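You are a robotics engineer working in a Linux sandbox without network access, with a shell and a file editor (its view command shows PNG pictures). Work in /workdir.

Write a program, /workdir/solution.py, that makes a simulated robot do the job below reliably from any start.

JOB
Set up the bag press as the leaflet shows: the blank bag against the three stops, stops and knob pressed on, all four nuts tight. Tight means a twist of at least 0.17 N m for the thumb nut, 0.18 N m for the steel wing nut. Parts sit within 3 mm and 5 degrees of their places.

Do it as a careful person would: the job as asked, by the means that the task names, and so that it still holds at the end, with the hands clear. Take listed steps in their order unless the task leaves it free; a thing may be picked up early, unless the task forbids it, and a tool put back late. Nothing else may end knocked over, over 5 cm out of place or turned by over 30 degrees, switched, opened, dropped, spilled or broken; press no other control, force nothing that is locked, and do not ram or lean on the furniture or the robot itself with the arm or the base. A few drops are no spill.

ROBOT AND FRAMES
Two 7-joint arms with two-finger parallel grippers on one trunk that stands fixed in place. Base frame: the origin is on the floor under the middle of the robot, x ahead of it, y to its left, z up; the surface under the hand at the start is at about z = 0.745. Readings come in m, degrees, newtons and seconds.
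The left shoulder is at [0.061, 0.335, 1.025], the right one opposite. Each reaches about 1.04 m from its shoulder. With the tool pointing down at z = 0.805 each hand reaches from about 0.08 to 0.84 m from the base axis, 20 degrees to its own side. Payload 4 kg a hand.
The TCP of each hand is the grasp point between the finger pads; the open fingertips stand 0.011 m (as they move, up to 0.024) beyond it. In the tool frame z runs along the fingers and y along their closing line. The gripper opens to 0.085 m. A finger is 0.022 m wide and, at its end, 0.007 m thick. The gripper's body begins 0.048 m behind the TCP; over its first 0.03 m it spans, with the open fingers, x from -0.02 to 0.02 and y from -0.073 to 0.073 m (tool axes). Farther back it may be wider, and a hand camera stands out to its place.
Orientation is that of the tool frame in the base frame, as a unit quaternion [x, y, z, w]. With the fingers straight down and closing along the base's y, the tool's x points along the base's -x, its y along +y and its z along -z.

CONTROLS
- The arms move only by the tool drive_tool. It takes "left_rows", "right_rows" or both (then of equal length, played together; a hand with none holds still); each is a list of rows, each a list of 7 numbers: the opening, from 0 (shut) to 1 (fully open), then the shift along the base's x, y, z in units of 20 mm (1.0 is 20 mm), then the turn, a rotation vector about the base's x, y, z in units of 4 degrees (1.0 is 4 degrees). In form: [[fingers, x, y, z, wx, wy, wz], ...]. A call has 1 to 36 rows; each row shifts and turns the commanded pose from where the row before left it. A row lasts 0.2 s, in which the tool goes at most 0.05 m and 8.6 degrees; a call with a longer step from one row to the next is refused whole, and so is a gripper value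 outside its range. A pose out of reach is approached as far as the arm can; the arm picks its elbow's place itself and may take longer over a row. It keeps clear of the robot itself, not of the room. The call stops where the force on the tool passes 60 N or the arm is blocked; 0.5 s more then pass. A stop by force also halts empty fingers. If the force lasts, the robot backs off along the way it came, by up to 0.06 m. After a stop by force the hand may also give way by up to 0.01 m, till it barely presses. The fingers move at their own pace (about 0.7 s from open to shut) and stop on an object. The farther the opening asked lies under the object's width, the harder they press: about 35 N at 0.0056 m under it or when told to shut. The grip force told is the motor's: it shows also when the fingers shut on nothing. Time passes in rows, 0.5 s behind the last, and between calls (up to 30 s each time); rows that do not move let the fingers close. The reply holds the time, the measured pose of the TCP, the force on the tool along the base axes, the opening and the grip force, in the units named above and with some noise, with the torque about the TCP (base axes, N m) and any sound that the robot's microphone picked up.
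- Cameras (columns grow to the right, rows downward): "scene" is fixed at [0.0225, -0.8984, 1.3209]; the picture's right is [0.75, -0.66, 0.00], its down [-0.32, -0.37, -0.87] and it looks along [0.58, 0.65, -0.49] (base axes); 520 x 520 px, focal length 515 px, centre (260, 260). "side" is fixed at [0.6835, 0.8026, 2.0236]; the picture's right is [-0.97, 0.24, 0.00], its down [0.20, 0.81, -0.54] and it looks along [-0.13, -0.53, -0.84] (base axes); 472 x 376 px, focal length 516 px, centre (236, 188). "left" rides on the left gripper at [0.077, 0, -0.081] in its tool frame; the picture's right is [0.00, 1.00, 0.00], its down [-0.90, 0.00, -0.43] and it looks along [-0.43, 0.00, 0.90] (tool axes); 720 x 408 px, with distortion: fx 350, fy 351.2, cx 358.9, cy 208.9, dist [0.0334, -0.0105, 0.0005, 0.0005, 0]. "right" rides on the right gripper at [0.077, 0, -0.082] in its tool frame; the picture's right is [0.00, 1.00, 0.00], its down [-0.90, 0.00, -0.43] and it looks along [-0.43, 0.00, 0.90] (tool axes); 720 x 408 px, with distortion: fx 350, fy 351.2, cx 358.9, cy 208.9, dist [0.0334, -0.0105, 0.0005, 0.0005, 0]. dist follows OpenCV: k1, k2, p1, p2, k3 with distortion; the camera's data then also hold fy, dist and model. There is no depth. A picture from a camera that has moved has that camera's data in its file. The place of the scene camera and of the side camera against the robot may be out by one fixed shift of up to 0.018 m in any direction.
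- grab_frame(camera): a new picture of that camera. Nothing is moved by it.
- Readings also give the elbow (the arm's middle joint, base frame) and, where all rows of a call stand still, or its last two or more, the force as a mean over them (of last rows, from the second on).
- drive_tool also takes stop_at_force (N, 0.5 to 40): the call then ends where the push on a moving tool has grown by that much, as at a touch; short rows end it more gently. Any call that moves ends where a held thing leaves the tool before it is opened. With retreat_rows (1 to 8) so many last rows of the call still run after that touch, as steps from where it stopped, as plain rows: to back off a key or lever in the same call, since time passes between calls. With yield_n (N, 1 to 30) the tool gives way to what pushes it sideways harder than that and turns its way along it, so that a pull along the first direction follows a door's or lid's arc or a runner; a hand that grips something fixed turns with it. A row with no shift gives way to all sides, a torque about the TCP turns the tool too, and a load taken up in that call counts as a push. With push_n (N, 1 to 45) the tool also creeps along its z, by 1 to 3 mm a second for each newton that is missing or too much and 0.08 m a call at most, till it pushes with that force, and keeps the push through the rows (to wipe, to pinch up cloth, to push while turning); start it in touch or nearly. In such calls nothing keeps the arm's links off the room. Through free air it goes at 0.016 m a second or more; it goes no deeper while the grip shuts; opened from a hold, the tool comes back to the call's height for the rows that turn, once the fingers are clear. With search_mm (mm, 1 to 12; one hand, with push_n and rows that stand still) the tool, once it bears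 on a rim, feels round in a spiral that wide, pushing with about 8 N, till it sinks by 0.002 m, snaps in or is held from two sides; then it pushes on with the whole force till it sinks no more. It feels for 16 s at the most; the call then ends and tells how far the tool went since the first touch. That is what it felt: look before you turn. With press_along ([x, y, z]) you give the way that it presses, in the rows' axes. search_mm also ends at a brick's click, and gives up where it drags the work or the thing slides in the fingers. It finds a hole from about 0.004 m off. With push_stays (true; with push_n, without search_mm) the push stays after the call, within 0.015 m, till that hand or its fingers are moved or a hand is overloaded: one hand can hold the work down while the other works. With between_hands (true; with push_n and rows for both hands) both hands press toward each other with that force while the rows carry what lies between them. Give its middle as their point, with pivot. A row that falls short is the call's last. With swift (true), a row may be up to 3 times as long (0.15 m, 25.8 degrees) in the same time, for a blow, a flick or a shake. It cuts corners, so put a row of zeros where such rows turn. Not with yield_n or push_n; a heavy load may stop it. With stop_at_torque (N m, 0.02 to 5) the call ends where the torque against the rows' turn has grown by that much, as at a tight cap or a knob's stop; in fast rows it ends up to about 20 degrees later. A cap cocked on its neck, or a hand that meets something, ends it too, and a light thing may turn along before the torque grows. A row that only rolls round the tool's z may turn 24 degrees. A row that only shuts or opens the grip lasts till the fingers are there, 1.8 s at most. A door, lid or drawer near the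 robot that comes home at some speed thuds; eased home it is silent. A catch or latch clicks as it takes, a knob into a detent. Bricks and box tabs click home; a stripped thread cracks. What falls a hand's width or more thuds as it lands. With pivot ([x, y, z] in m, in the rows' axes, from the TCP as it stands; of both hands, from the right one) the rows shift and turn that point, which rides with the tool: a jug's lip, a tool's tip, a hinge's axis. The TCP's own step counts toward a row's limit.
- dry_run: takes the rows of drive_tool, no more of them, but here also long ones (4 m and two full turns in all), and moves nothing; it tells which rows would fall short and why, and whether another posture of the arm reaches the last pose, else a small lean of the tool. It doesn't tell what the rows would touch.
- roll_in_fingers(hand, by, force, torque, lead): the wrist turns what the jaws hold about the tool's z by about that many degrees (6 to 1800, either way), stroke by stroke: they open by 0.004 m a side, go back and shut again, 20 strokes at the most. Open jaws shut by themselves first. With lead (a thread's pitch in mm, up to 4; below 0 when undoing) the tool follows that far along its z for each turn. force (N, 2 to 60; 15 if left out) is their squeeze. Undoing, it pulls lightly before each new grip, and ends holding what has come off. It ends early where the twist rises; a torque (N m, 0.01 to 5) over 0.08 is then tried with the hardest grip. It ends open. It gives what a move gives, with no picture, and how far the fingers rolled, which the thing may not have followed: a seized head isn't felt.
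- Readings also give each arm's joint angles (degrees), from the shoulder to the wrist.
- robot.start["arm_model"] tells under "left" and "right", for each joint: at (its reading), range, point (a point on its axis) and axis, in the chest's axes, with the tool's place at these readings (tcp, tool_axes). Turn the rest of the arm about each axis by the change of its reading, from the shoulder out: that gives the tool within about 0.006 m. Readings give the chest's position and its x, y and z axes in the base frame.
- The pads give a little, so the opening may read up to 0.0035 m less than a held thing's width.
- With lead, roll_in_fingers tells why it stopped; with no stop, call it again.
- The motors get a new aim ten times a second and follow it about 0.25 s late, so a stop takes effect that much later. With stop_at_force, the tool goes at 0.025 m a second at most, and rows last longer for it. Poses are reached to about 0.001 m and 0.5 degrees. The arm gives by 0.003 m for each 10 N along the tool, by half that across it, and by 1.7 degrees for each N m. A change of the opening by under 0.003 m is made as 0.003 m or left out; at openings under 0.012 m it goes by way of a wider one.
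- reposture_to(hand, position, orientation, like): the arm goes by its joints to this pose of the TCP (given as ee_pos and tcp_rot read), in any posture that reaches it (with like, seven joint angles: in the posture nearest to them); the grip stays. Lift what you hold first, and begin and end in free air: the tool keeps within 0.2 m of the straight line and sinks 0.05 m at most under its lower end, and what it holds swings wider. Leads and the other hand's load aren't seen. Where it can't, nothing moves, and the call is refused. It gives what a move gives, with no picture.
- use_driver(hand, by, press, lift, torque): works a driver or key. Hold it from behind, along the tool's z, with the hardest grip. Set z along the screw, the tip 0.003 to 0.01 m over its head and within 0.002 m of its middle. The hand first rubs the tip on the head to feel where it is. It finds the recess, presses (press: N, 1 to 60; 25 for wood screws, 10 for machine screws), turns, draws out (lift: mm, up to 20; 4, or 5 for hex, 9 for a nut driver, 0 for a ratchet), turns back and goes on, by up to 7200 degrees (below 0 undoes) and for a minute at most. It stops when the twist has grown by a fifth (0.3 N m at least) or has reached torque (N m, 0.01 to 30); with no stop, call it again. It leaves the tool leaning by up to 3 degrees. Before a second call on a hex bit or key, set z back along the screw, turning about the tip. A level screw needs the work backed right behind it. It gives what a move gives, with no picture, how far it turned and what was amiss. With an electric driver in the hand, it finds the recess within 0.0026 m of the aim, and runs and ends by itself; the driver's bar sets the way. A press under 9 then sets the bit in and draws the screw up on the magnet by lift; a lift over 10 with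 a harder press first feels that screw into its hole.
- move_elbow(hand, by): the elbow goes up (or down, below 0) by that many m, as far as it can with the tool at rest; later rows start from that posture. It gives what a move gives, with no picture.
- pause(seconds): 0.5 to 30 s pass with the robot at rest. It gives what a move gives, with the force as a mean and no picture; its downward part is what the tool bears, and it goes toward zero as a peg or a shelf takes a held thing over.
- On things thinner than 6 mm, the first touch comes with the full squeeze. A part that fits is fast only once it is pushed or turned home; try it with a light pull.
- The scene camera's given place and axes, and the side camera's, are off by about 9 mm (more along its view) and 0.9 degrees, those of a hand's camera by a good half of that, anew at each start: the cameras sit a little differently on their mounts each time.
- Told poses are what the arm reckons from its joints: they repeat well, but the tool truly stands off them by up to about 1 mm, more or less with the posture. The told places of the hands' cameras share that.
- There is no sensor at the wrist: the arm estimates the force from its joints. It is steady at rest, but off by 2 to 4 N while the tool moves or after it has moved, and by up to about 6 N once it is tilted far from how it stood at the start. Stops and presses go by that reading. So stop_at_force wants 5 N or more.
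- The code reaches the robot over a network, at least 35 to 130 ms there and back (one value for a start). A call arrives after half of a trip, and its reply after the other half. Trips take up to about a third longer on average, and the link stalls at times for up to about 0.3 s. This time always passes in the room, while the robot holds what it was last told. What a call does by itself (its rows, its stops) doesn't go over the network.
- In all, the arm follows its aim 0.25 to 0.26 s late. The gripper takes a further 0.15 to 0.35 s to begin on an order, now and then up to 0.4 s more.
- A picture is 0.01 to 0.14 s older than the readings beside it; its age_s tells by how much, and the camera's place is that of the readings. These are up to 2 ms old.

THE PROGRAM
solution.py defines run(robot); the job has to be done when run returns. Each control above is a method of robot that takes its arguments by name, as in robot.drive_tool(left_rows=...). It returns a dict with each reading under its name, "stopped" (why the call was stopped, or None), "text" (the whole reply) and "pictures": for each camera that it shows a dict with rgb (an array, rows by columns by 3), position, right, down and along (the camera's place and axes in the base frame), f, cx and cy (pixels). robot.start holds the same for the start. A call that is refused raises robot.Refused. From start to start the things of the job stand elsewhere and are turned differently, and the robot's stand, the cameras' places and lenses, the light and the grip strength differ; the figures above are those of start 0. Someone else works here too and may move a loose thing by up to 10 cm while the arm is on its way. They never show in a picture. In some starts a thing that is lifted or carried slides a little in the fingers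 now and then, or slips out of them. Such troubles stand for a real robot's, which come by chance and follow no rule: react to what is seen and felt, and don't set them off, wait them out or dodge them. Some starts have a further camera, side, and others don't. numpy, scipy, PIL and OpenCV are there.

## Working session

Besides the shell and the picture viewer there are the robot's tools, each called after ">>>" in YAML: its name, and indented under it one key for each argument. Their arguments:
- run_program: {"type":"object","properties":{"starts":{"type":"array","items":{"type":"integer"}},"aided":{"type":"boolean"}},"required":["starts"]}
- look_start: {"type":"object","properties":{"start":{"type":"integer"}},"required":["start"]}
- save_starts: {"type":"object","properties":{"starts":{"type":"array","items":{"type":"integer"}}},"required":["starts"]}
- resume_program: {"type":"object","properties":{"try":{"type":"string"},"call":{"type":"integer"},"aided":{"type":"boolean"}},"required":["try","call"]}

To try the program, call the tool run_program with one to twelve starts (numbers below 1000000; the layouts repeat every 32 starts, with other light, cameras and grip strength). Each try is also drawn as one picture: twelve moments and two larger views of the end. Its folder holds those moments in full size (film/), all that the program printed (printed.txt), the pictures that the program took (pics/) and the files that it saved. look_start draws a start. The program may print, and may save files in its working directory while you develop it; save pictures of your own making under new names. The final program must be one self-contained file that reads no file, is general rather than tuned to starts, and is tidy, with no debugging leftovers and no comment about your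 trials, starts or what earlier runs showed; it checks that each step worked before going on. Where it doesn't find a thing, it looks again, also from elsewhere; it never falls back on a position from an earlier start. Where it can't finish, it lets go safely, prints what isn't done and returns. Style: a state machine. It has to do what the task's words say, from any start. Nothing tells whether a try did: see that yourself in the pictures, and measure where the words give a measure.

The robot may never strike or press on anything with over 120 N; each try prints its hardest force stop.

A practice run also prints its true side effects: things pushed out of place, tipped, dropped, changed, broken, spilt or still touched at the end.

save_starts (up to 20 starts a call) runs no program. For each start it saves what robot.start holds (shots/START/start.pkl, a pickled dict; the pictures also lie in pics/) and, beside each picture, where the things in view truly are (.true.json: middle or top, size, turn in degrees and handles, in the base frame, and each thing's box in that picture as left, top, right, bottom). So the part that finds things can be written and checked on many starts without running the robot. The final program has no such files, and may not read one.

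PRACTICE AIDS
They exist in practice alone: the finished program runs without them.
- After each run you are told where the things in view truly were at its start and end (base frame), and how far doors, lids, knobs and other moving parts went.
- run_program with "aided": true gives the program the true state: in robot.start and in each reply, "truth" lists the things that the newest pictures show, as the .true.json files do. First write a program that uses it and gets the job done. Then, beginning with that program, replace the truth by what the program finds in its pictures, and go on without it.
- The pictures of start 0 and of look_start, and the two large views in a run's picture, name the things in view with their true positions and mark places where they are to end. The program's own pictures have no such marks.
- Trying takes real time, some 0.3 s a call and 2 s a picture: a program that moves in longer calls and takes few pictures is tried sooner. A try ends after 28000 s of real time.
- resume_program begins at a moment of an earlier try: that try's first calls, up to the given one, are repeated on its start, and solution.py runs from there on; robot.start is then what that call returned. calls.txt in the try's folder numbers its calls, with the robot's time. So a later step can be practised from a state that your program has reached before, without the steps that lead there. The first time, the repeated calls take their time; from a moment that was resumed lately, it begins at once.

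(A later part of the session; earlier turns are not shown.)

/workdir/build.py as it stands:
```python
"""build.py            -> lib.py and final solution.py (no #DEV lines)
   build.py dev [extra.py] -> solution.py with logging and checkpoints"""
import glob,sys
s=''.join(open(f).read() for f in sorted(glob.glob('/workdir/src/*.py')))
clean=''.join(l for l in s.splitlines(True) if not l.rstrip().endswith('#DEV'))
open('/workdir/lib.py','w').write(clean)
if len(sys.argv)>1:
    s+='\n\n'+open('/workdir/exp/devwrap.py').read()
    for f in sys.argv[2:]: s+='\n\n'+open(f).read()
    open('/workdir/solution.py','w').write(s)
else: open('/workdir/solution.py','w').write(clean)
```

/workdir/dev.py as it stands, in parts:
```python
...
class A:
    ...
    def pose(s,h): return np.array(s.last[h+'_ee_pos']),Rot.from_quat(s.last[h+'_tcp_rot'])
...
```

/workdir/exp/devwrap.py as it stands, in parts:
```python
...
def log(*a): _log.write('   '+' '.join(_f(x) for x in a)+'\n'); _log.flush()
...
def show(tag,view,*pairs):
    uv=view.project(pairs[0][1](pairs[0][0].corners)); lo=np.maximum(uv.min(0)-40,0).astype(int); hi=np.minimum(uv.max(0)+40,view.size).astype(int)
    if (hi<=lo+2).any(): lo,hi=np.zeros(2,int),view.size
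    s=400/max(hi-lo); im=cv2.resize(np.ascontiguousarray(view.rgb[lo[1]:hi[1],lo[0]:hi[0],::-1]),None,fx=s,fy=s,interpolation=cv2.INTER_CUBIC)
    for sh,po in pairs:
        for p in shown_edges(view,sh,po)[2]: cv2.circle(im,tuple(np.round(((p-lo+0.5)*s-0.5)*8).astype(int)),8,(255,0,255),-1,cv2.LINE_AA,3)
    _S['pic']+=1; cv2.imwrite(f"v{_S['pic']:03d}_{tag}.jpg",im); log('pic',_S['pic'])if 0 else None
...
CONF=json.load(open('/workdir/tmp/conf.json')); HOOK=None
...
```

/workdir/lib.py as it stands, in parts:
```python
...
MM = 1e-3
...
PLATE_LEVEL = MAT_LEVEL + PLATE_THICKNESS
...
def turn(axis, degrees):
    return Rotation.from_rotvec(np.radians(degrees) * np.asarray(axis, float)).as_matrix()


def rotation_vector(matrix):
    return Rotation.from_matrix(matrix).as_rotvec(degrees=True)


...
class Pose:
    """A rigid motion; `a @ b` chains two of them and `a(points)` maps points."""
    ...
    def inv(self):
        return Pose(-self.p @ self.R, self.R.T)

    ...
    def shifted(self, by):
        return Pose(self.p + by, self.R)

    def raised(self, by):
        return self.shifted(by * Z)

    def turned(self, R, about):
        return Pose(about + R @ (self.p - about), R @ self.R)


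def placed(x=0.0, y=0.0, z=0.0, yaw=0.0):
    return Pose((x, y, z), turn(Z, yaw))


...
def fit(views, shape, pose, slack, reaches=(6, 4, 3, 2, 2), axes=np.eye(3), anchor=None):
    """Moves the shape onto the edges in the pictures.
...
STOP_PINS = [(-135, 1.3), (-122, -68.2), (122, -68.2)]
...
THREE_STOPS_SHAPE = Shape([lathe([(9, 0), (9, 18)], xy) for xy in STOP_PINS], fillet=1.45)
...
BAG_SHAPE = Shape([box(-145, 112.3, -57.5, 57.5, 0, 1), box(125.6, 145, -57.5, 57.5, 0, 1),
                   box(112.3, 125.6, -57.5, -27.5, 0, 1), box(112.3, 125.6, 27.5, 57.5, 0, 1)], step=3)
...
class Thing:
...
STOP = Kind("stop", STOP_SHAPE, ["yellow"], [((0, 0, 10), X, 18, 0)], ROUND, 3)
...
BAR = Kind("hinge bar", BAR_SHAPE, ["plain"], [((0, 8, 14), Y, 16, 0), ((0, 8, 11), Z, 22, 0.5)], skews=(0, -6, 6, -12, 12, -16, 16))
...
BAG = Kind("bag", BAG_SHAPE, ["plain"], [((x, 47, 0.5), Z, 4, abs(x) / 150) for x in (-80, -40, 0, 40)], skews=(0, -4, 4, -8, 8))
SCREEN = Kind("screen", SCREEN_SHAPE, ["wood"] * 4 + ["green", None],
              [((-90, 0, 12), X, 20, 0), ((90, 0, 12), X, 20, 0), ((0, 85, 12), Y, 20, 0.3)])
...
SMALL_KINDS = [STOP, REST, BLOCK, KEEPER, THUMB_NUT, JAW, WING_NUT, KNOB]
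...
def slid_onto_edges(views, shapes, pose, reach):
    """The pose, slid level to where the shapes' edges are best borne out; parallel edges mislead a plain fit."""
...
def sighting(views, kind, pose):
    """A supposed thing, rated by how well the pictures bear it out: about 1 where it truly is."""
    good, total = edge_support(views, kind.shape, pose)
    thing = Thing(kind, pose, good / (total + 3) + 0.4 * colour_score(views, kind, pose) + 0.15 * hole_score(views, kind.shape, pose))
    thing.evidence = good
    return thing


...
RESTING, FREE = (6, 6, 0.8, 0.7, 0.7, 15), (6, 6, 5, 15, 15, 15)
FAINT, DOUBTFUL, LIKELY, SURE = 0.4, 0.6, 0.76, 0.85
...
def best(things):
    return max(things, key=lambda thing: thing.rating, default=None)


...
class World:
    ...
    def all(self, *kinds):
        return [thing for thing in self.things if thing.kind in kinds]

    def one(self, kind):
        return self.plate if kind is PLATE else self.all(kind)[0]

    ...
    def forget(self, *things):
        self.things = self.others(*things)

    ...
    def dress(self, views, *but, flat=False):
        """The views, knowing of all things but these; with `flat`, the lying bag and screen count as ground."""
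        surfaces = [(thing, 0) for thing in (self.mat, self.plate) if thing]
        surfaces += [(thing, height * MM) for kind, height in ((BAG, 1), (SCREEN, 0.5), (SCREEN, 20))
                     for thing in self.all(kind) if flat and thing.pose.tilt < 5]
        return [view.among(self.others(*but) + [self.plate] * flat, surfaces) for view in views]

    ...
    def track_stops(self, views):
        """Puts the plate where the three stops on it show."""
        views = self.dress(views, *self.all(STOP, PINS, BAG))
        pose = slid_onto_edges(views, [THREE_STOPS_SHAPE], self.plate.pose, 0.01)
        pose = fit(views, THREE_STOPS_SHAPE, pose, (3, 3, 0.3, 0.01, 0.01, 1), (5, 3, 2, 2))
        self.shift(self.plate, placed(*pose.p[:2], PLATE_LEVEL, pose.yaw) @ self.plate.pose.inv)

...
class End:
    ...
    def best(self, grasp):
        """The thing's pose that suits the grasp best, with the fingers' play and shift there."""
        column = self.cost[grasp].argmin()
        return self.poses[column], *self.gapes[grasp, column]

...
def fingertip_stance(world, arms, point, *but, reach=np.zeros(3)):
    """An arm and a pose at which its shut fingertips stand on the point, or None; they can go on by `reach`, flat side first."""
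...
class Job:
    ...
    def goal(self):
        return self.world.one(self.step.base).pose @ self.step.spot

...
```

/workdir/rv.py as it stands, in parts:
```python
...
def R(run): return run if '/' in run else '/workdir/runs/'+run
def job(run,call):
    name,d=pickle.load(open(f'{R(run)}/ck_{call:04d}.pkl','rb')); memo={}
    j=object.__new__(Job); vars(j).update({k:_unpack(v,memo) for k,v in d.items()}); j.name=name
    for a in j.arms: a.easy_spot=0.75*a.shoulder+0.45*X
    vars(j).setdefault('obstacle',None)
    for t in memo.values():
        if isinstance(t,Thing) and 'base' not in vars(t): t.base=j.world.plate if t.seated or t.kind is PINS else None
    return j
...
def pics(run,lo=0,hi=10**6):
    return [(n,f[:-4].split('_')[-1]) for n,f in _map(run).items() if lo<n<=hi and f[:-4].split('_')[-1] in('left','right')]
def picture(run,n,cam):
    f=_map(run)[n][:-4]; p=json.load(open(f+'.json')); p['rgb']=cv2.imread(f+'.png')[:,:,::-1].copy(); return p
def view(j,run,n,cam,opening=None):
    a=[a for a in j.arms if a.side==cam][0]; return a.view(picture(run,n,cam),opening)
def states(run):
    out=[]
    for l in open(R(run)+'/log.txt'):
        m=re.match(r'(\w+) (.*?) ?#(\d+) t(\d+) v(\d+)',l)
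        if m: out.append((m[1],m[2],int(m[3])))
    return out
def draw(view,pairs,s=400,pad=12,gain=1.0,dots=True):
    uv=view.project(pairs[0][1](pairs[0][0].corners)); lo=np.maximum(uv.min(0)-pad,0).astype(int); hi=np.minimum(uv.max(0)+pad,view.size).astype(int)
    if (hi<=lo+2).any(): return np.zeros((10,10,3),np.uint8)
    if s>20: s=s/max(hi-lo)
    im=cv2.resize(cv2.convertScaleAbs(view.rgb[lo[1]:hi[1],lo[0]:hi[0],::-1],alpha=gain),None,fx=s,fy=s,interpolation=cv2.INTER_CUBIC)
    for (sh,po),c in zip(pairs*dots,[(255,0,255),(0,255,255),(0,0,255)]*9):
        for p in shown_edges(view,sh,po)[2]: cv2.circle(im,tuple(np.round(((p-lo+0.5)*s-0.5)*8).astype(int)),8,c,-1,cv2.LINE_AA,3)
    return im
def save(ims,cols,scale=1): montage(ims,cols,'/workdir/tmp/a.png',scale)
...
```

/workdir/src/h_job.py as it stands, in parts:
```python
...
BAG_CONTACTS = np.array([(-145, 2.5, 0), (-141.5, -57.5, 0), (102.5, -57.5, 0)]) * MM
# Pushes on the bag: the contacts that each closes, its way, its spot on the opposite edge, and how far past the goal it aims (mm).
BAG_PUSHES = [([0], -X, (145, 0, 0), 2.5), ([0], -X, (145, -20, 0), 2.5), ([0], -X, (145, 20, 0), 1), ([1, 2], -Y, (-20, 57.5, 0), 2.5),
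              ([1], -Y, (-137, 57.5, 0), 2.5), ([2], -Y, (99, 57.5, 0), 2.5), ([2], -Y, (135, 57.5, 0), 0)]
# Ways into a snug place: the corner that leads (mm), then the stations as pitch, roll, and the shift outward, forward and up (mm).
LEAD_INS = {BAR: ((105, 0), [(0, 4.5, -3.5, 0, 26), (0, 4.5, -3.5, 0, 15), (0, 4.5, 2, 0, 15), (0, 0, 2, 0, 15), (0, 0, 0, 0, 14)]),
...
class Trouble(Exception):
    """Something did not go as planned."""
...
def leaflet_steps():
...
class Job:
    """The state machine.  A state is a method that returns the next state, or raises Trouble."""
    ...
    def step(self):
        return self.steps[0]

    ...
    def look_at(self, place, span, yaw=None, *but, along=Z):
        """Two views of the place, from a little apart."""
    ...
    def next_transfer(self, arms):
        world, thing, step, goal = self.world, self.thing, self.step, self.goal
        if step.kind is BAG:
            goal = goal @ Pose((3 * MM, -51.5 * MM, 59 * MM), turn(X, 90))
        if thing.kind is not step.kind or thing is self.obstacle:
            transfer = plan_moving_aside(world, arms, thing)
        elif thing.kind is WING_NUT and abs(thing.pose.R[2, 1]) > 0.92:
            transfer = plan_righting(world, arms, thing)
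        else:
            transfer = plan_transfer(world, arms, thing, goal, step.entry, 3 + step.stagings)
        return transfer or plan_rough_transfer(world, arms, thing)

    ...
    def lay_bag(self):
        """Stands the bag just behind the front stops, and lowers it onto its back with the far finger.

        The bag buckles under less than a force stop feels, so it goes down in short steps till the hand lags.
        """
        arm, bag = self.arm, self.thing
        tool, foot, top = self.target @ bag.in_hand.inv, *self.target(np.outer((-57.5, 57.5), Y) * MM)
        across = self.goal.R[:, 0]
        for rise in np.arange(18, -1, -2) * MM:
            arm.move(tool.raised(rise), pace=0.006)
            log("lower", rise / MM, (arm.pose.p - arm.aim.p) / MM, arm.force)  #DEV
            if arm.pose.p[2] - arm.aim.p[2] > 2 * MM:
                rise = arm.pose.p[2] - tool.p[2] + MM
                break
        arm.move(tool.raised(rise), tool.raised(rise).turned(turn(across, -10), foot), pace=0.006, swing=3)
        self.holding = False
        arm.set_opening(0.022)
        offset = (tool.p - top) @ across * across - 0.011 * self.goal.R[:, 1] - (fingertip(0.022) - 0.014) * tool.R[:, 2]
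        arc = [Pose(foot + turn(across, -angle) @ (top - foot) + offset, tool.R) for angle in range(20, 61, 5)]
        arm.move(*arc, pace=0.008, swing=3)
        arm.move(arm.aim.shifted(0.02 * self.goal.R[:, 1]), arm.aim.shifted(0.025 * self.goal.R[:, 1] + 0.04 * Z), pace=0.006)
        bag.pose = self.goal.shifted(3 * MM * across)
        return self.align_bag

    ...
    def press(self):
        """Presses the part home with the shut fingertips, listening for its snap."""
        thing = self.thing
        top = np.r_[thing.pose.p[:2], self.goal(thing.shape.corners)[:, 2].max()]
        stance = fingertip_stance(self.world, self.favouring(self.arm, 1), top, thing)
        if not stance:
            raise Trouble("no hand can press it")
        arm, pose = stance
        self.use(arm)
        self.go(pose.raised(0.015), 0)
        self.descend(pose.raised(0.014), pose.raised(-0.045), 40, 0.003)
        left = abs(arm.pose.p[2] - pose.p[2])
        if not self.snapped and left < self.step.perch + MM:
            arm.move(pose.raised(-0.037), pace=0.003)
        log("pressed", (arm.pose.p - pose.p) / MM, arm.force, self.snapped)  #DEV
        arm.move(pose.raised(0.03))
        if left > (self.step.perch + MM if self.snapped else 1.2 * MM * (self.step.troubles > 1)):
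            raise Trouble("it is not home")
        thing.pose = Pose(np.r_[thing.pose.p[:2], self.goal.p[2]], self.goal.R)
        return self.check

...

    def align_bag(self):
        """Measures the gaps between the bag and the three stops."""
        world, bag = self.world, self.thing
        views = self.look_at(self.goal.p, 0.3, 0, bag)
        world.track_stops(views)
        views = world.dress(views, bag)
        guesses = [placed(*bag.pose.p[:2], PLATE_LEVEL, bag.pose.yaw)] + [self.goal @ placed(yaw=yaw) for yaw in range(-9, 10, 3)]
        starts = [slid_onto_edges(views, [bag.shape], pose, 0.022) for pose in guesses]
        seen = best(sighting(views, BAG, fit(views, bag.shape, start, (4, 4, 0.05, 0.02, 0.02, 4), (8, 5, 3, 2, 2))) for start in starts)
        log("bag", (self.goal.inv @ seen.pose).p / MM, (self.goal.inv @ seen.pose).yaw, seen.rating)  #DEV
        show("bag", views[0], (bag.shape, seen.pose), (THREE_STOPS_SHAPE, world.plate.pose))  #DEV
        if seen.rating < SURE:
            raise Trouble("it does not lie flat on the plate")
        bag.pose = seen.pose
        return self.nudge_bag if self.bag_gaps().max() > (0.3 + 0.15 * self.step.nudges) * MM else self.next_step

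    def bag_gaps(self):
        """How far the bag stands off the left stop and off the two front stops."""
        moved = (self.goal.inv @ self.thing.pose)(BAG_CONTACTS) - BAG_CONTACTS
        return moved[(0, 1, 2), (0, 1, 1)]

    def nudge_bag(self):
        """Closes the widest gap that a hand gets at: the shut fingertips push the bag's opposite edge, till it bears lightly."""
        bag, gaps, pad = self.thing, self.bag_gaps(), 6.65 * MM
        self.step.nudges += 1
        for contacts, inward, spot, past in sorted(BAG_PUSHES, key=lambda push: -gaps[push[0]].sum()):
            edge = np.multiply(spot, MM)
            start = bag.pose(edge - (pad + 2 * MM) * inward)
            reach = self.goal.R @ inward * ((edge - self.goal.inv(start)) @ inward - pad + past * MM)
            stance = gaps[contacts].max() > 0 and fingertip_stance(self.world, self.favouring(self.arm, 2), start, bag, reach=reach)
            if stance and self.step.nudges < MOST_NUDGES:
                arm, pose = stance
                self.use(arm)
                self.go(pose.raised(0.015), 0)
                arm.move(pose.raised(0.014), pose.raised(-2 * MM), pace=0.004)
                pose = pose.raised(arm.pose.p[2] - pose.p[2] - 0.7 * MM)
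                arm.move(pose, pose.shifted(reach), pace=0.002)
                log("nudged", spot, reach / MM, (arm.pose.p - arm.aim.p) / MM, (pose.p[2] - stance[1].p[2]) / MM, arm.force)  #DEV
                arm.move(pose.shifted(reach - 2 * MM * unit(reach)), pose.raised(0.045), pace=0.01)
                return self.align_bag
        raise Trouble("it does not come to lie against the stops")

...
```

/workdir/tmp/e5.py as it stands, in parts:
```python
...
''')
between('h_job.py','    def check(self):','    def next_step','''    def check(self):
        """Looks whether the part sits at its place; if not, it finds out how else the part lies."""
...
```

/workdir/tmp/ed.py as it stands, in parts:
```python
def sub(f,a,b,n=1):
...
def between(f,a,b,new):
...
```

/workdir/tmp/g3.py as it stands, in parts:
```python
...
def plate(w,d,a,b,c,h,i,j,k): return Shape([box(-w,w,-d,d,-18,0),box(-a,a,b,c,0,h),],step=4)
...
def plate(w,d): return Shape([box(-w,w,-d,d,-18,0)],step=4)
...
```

View /workdir/tmp/a.png

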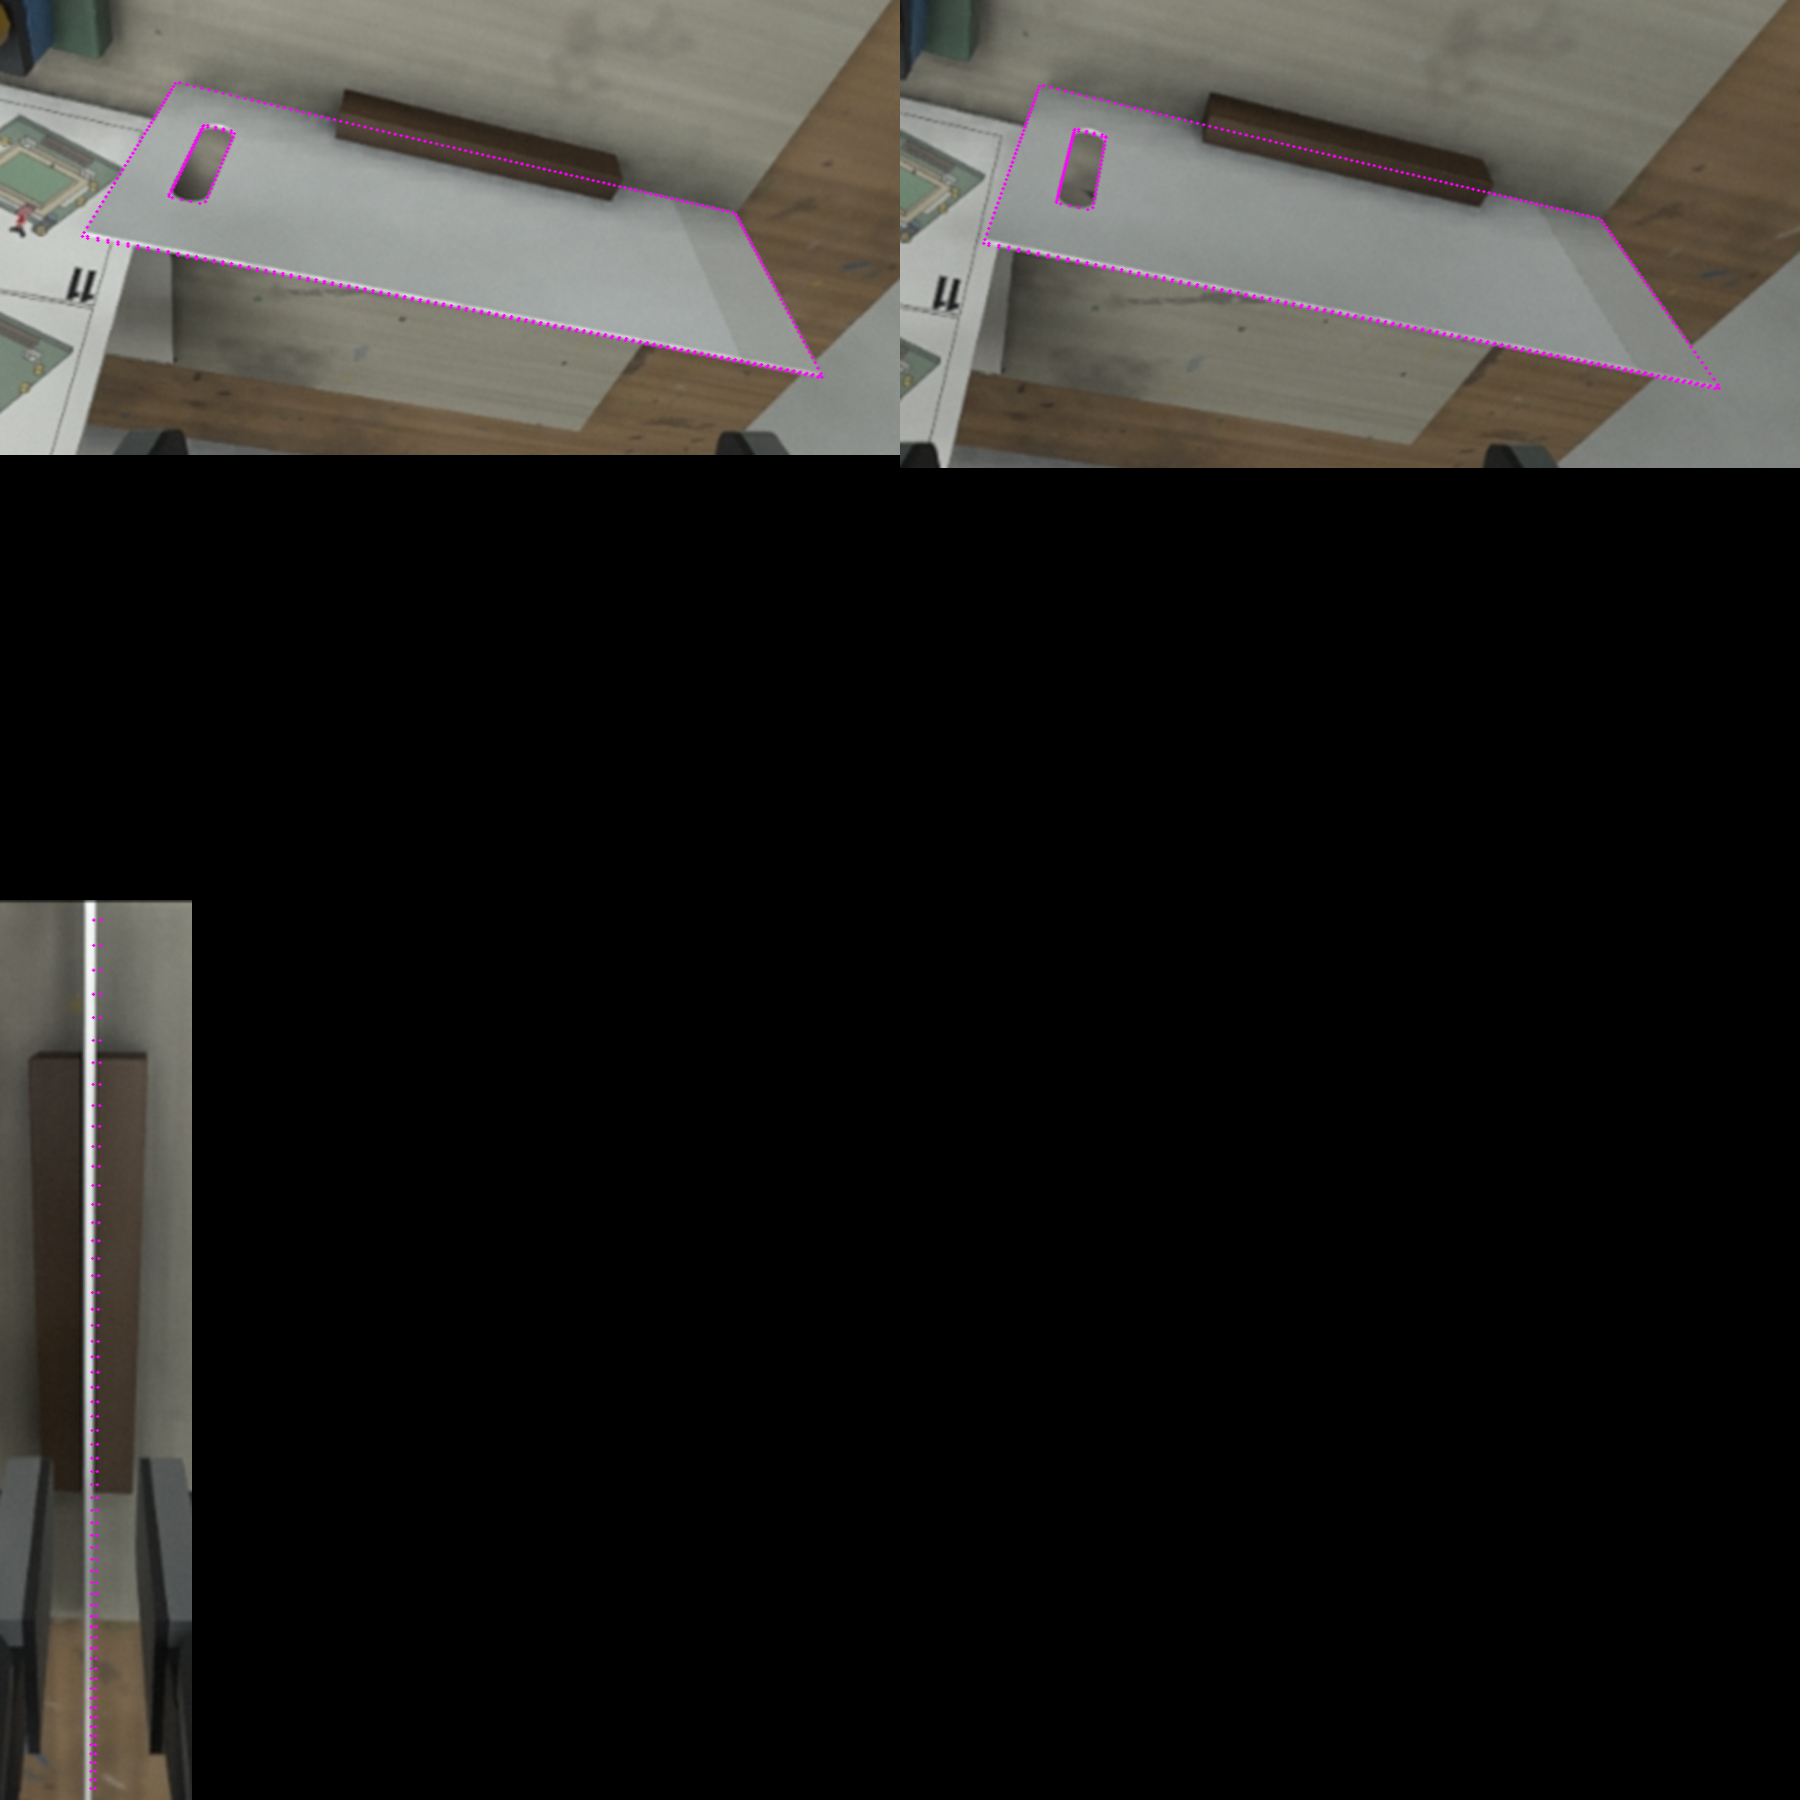

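```bash
cd /workdir && cat > tmp/q2.py <<'EOF'
from rv import *
run='063_start396'
j=job('/workdir/tmp',37); w=j.world
j.steps=[s for s in j.steps if s.kind is BAG]
w.forget(*w.all(*SMALL_KINDS),*w.all(BAR))
for xy in STOP_PINS:
    t=Thing(STOP,w.plate.pose@placed(xy[0]*MM,xy[1]*MM)); t.base=w.plate; w.things.append(t)
bag=w.one(BAG); bag.pose=j.goal@placed(3*MM)
V=[j.arms[0].view(picture(run,n,'left'),0.085) for n in (564,566)]
p0=w.plate.pose; w.track_stops(V); print('plate moved',(w.plate.pose.p-p0.p)/MM,w.plate.pose.yaw)
views=w.dress(V,bag); goal=j.goal
guesses=[goal@placed(yaw=yaw) for yaw in range(-9,10,3)]
def go(guesses,views):
    starts=[slid_onto_edges(views,[bag.shape],p,0.022) for p in guesses]
    return best(sighting(views,BAG,fit(views,bag.shape,s,(4,4,0.05,0.02,0.02,4),(8,5,3,2,2))) for s in starts)
a=go(guesses,views); print('flat',(goal.inv@a.pose).p/MM,(goal.inv@a.pose).yaw,a.rating)
prop=Pose().turned(turn(Y,3.8),np.array([126.5*MM,0,0]))
print(prop([(-0.145,0,0)])/MM)
b=go([g@prop for g in guesses],views); print('propped',(goal.inv@b.pose).p/MM,(goal.inv@b.pose).yaw,b.rating)
c=fit(views,bag.shape,b.pose,FREE,(5,3,2,2)); print('free',(goal.inv@c).p/MM,rotation_vector((goal.inv@c).R),sighting(views,BAG,c).rating)
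c=fit(views,bag.shape,a.pose,FREE,(8,5,3,2,2)); print('free from flat',(goal.inv@c).p/MM,rotation_vector((goal.inv@c).R),sighting(views,BAG,c).rating)
save([draw(views[0],[(BAG_SHAPE,a.pose),(THREE_STOPS_SHAPE,w.plate.pose)],1400,40),draw(views[0],[(BAG_SHAPE,b.pose)],1400,40)],1)
EOF
./py tmp/q2.py
```

```text
plate moved [0.06 0.55 0.  ] -90.13049945086772
flat [-3.25 -5.86 -0.  ] 0.42184235856139607 0.9098731029656837
[[-144.4     0.     17.99]]
propped [-3.6  -4.54  8.38] -0.16972949965833325 0.904690004860724
free [-8.46 -1.03 14.75] [9.96 1.69 0.02] 1.308516755425884
free from flat [-8.46 -1.04 14.75] [9.96 1.69 0.02] 1.3085822574077004
```

View /workdir/tmp/a.png

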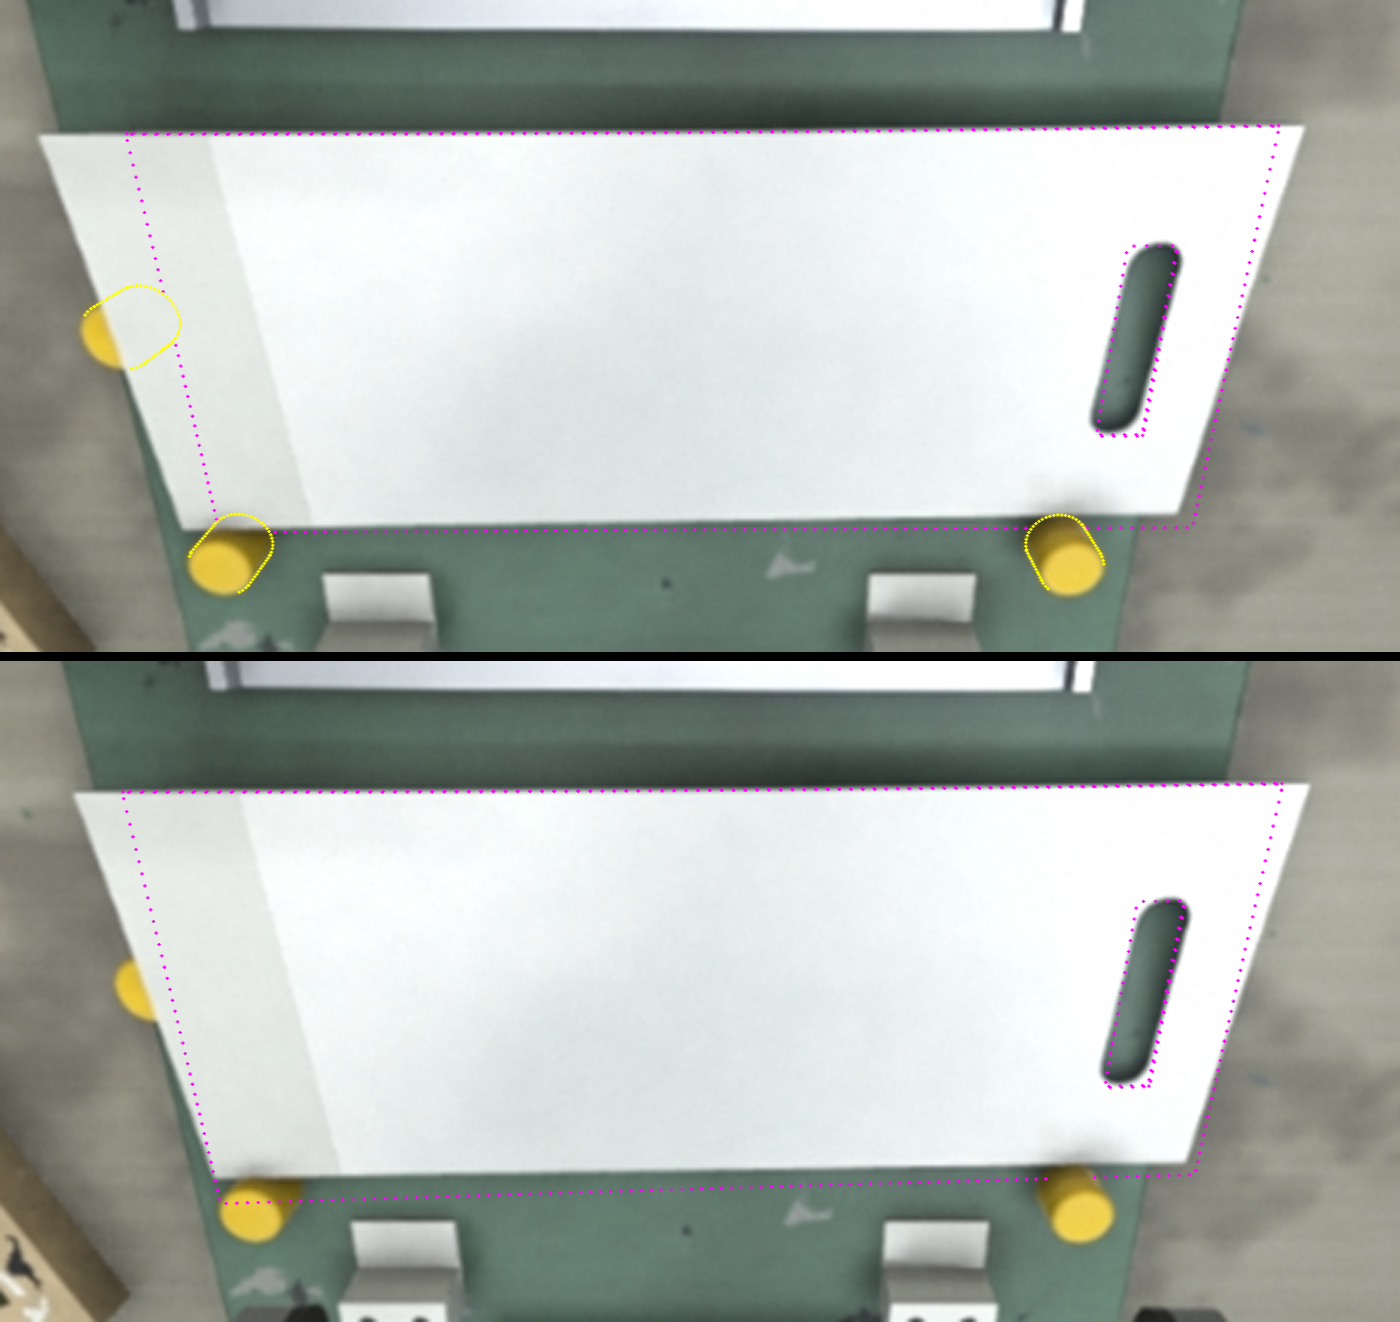

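```bash
cd /workdir && cp -r src tmp/src_063 && cat > tmp/e1.py <<'EOF'
from ed import *
sub('h_job.py', '''# Pushes on the bag: the contacts that each closes, its way, its spot on the opposite edge, and how far past the goal it aims (mm).
BAG_PUSHES = [([0], -X, (145, 0, 0), 2.5), ([0], -X, (145, -20, 0), 2.5), ([0], -X, (145, 20, 0), 1), ([1, 2], -Y, (-20, 57.5, 0), 2.5),
              ([1], -Y, (-137, 57.5, 0), 2.5), ([2], -Y, (99, 57.5, 0), 2.5), ([2], -Y, (135, 57.5, 0), 0)]
''', '''BAG_MARGIN = 6 * MM
# Pushes on the bag: the contacts that each works on, its way, its spot on the edge, and how far past the goal it aims (mm).
TO_THE_STOPS = [([0], -X, (145, 0, 0), 2.5), ([0], -X, (145, -20, 0), 2.5), ([0], -X, (145, 20, 0), 1), ([1, 2], -Y, (-20, 57.5, 0), 2.5),
                ([1], -Y, (-137, 57.5, 0), 2.5), ([2], -Y, (99, 57.5, 0), 2.5), ([2], -Y, (135, 57.5, 0), 0)]
OFF_THE_STOPS = [([0], X, (-145, -28, 0), 4), ([0], X, (-145, 35, 0), 4), ([1], Y, (-65, -57.5, 0), 4), ([2], Y, (25, -57.5, 0), 4)]
''')
sub('h_job.py', '''goal @ Pose((3 * MM, -51.5 * MM, 59 * MM), turn(X, 90))''', '''goal @ Pose((BAG_MARGIN, BAG_MARGIN - 57.5 * MM, 59 * MM), turn(X, 90))''')
sub('h_job.py', '''self.goal.shifted(3 * MM * across)''', '''self.goal.shifted(BAG_MARGIN * across)''')
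between('h_job.py', '''    def align_bag(self):''', '''            edge = np.multiply(spot, MM)''', '''    def align_bag(self):
        """Measures the gaps between the bag and the three stops; it is taken to lie flat unless it clearly shows propped up."""
        world, bag = self.world, self.thing
        views = self.look_at(self.goal.p, 0.3, 0, bag)
        world.track_stops(views)
        views = world.dress(views, bag)
        guesses = [placed(*bag.pose.p[:2], PLATE_LEVEL, bag.pose.yaw)] + [self.goal @ placed(yaw=yaw) for yaw in range(-9, 10, 3)]
        starts = [slid_onto_edges(views, [bag.shape], pose, 0.022) for pose in guesses]
        flat, free = (best(sighting(views, BAG, fit(views, bag.shape, start, slack, (12, 8) * (slack is FREE) + (8, 5, 3, 2, 2)))
                           for start in starts) for slack in ((4, 4, 0.05, 0.02, 0.02, 4), FREE))
        propped = free.pose.tilt > 2 and free.rating > flat.rating + 0.15
        seen = free if propped else flat
        log("bag", (self.goal.inv @ seen.pose).p / MM, (self.goal.inv @ seen.pose).yaw, seen.pose.tilt, flat.rating, free.rating, free.pose.tilt)  #DEV
        show("bag", views[0], (bag.shape, seen.pose), (THREE_STOPS_SHAPE, world.plate.pose))  #DEV
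        if seen.rating < SURE:
            raise Trouble("it does not show on the plate")
        bag.pose = seen.pose
        gaps = self.bag_gaps()
        aligned = not propped and -2 * MM < gaps.min() and gaps.max() <= (0.3 + 0.15 * self.step.nudges) * MM
        return self.next_step if aligned else self.nudge_bag

    def bag_gaps(self):
        """How far the bag stands off the left stop and off the two front stops."""
        moved = (self.goal.inv @ self.thing.pose)(BAG_CONTACTS) - BAG_CONTACTS
        return moved[(0, 1, 2), (0, 1, 1)]

    def bag_pushes(self):
        """The pushes that would help, the best first: off the stops that the bag lies on or has passed, else up to them."""
        gaps, least = self.bag_gaps(), 1.5 * MM if self.thing.pose.tilt > 2 else -2 * MM
        off = [push for push in OFF_THE_STOPS if gaps[push[0]].min() <= least]
        to = [push for push in TO_THE_STOPS if gaps[push[0]].max() > 0]
        return sorted(off or to, key=lambda push: gaps[push[0]].sum(), reverse=not off)

    def nudge_bag(self):
        """Makes the best push that a hand gets at: the shut fingertips shove the bag by its edge, till it bears lightly."""
        bag, pad = self.thing, 6.65 * MM
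        self.step.nudges += 1
        for _, inward, spot, past in self.bag_pushes():
''')
sub('h_job.py', '''stance = gaps[contacts].max() > 0 and fingertip_stance(''', '''stance = fingertip_stance(''')
EOF
cd tmp && python3 e1.py && cd .. && python3 build.py && cat > tmp/q3.py <<'EOF'
from rv import *
import multiprocessing as mp
def one(a):
    run,n,nxt=a
    try: j=job(run,n)
    except Exception as e: return None
    if j.name!='align_bag': return None
    P=pics(run,n,nxt)
    if len(P)!=2: return None
    j.steps[0].spot=[s for s in leaflet_steps() if s.kind is BAG][0].spot
    V=[view(j,run,*p,0.085) for p in P]; j.look_at=lambda *a,**k:V
    rec={}; ob=lib.best
    def b(x):
        r=ob(x); rec.setdefault('l',[]).append(r); return r
    lib.best=b
    try: r=j.align_bag().__name__
    except Trouble as e: r='TROUBLE'
    lib.best=ob
    f,g=rec['l'][-2:]
    return f"{run} {n} screen={bool(j.world.all(SCREEN) and j.world.one(SCREEN).base)} {r} flat {f.rating:.2f} free {g.rating:.2f} d {g.rating-f.rating:.2f} tilt {g.pose.tilt:.1f} gaps {j.bag_gaps()/MM}"
jobs=[]
for d in sorted(glob.glob('runs/0[456]*/log.txt')):
    run=d.split('/')[1]
    if not os.path.exists(R(run)+'/calls.txt'): continue
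    S=states(run)
    jobs+=[(run,n,S[i+1][2]) for i,(st,k,n) in enumerate(S[:-1]) if st=='align_bag']
print(len(jobs))
with mp.Pool(6) as p:
    for r in p.imap(one,jobs):
        if r: print(r,flush=True)
EOF
nproc; time (OMP_NUM_THREADS=1 timeout 500 ./py tmp/q3.py > tmp/q3.out 2>&1); wc -l tmp/q3.out; tail -3 tmp/q3.out; sort -k10,10gr tmp/q3.out | head -20; grep -c TROUBLE tmp/q3.out
```

```text
2
172 tmp/q3.out
053_start331 679 screen=False nudge_bag flat 1.27 free 1.30 d 0.03 tilt 0.1 gaps [-0.69  1.58  0.31]
053_start331 690 screen=False next_step flat 1.30 free 1.31 d 0.01 tilt 0.3 gaps [-0.68 -1.26 -0.27]
053_start331 1106 screen=True next_step flat 1.23 free 1.23 d 0.00 tilt 0.1 gaps [-0.61 -1.23 -0.21]
042_start321 509 screen=False nudge_bag flat 1.18 free 1.30 d 0.13 tilt 0.3 gaps [0.76 3.83 2.47]
042_start321 517 screen=False nudge_bag flat 1.20 free 1.32 d 0.12 tilt 0.4 gaps [ 1.07 -1.06  1.8 ]
042_start321 535 screen=False nudge_bag flat 1.19 free 1.32 d 0.12 tilt 0.3 gaps [ 1.02 -1.24  1.73]
040_start299 660 screen=False nudge_bag flat 1.20 free 1.30 d 0.11 tilt 0.2 gaps [2.19 4.32 1.15]
040_start303 693 screen=False nudge_bag flat 1.20 free 1.30 d 0.11 tilt 0.2 gaps [2.25 0.78 0.97]
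042_start321 527 screen=False nudge_bag flat 1.20 free 1.31 d 0.11 tilt 0.2 gaps [ 1.11 -1.21  1.62]
042_start321 543 screen=False nudge_bag flat 1.21 free 1.32 d 0.11 tilt 0.3 gaps [ 1.29 -1.18  0.92]
042_start321 551 screen=False next_step flat 1.20 free 1.31 d 0.11 tilt 0.4 gaps [-1.81 -0.89  0.94]
040_start298 876 screen=True nudge_bag flat 1.12 free 1.21 d 0.10 tilt 0.2 gaps [-1.06  1.5   2.07]
040_start303 727 screen=False nudge_bag flat 1.20 free 1.30 d 0.10 tilt 0.1 gaps [1.58 0.71 0.86]
040_start298 868 screen=True nudge_bag flat 1.10 free 1.18 d 0.09 tilt 0.2 gaps [-0.9   1.81  5.73]
040_start298 886 screen=True nudge_bag flat 1.11 free 1.20 d 0.09 tilt 0.1 gaps [-0.9   1.13  1.73]
040_start298 896 screen=True nudge_bag flat 1.11 free 1.20 d 0.09 tilt 0.1 gaps [-1.03  1.28  1.2 ]
040_start303 703 screen=False nudge_bag flat 1.22 free 1.31 d 0.09 tilt 0.1 gaps [1.5  0.76 0.9 ]
040_start303 711 screen=False nudge_bag flat 1.22 free 1.30 d 0.08 tilt 0.1 gaps [1.58 0.91 0.84]
040_start303 719 screen=False nudge_bag flat 1.22 free 1.30 d 0.08 tilt 0.2 gaps [1.55 0.84 0.88]
042_start329 953 screen=True next_step flat 1.19 free 1.27 d 0.08 tilt 0.4 gaps [-0.47 -0.64 -0.28]
044_start322 258 screen=False next_step flat 1.24 free 1.32 d 0.08 tilt 0.3 gaps [-0.4   0.29 -0.72]
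042_start329 520 screen=False nudge_bag flat 1.23 free 1.30 d 0.07 tilt 0.2 gaps [-1.3   2.    1.77]
044_start322 220 screen=False nudge_bag flat 1.25 free 1.32 d 0.07 tilt 0.2 gaps [-0.45  0.58  0.82]
0
real	8m20.273s
user	0m1.275s
sys	0m0.184s
```

```bash
cd /workdir && sort -k12,12gr tmp/q3.out | head -3; python3 - <<'EOF'
import re
g=[[float(x) for x in l.split('gaps')[1].strip(' []\n').split()] for l in open('/workdir/tmp/q3.out') if 'gaps' in l]
print(sorted(min(x) for x in g)[:10])
EOF
cat > tmp/e1.py <<'EOF'
from ed import *
sub('h_job.py', '''BAG_MARGIN = 6 * MM
''', '''BAG_MARGIN, BAG_OVERLAP = 6 * MM, -2.5 * MM
''')
sub('h_job.py', '''not propped and -2 * MM < gaps.min()''', '''not propped and BAG_OVERLAP < gaps.min()''')
sub('h_job.py', '''tilt > 2 else -2 * MM''', '''tilt > 2 else BAG_OVERLAP''')
EOF
cd tmp && python3 e1.py && cd .. && cat > exp/bagoff.py <<'EOF'
def HOOK(job):
    key=round(job.arms[0].pose.p[0]*1e4)
    import os
    start=int(os.getcwd().split('start')[-1]) if 'start' in os.getcwd() else key
    offs=CONF['offs']; off=offs.get(str(start)) or list(offs.values())[key%len(offs)]
    log('offset',start,off,os.getcwd())
    lay=Job.lay_bag
    def lay_bag(self):
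        self.target=self.target.shifted(self.goal.R@np.r_[off,0]*MM)
        self.go((self.target@self.thing.in_hand.inv).raised(0.036))
        return lay(self)
    Job.lay_bag=lay_bag
EOF
grep -h "offset\|getcwd" exp/*.py | head -5; cat exp/lean.py | head -20; cat conf.sh
```

```text
040_start303 1151 screen=True nudge_bag flat 1.25 free 1.26 d 0.02 tilt 0.5 gaps [ 5.    1.65 14.04]
040_start303 1115 screen=True nudge_bag flat 1.27 free 1.27 d 0.01 tilt 0.4 gaps [ 4.94  1.52 14.04]
040_start303 1123 screen=True nudge_bag flat 1.25 free 1.26 d 0.01 tilt 0.4 gaps [ 4.98  1.6  14.09]
[-1.81, -1.39, -1.36, -1.36, -1.35, -1.3, -1.3, -1.29, -1.29, -1.27]
    start=int(os.getcwd().split('start')[-1]) if 'start' in os.getcwd() else key
    log('offset',start,off,os.getcwd())
        print(os.getcwd())
_ps=plan_strokes
def plan_strokes(world, arms, nut, height, opening, carried):
    if carried: return _ps(world, arms, nut, height, opening, carried)
    o=[(bias,s) for arm,bias in arms.items() for s in [Strokes(world,arm,nut,height,opening,12,False)] if s.first-s.last>=230]
    return min(o,key=lambda x:x[0])[1] if o else _ps(world, arms, nut, height, opening, carried)
#!/bin/bash
# conf.sh RUN CALL 'extra json' [hook]
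printf '{"resume":["/workdir/runs/%s/ck_%04d.pkl"],%s}' $1 $2 "$3" > /workdir/tmp/conf.json; cd /workdir; ls runs/$1/ck_$(printf %04d $2).pkl; python3 build.py dev $4
```

```bash
cd /workdir && rm -rf tmp/claim* && cat > exp/bagoff.py <<'EOF'
def HOOK(job):
    for i,off in enumerate(CONF['offs']):
        try: os.mkdir(f'/workdir/tmp/claim{i}'); break
        except OSError: pass
    print('offset',off)
    lay=Job.lay_bag
    def lay_bag(self):
        self.target=self.target.shifted(self.goal.R@np.r_[off,0]*MM)
        self.go((self.target@self.thing.in_hand.inv).raised(0.036))
        return lay(self)
    Job.lay_bag=lay_bag
EOF
echo '{"real":1500,"troubles":5,"only":["stop","bag"],"offs":[[-15,0],[-10,0],[13,0],[-20,0],[0,-11],[0,0]]}' > tmp/conf.json && python3 build.py dev exp/bagoff.py
```

```text
(no output)
```

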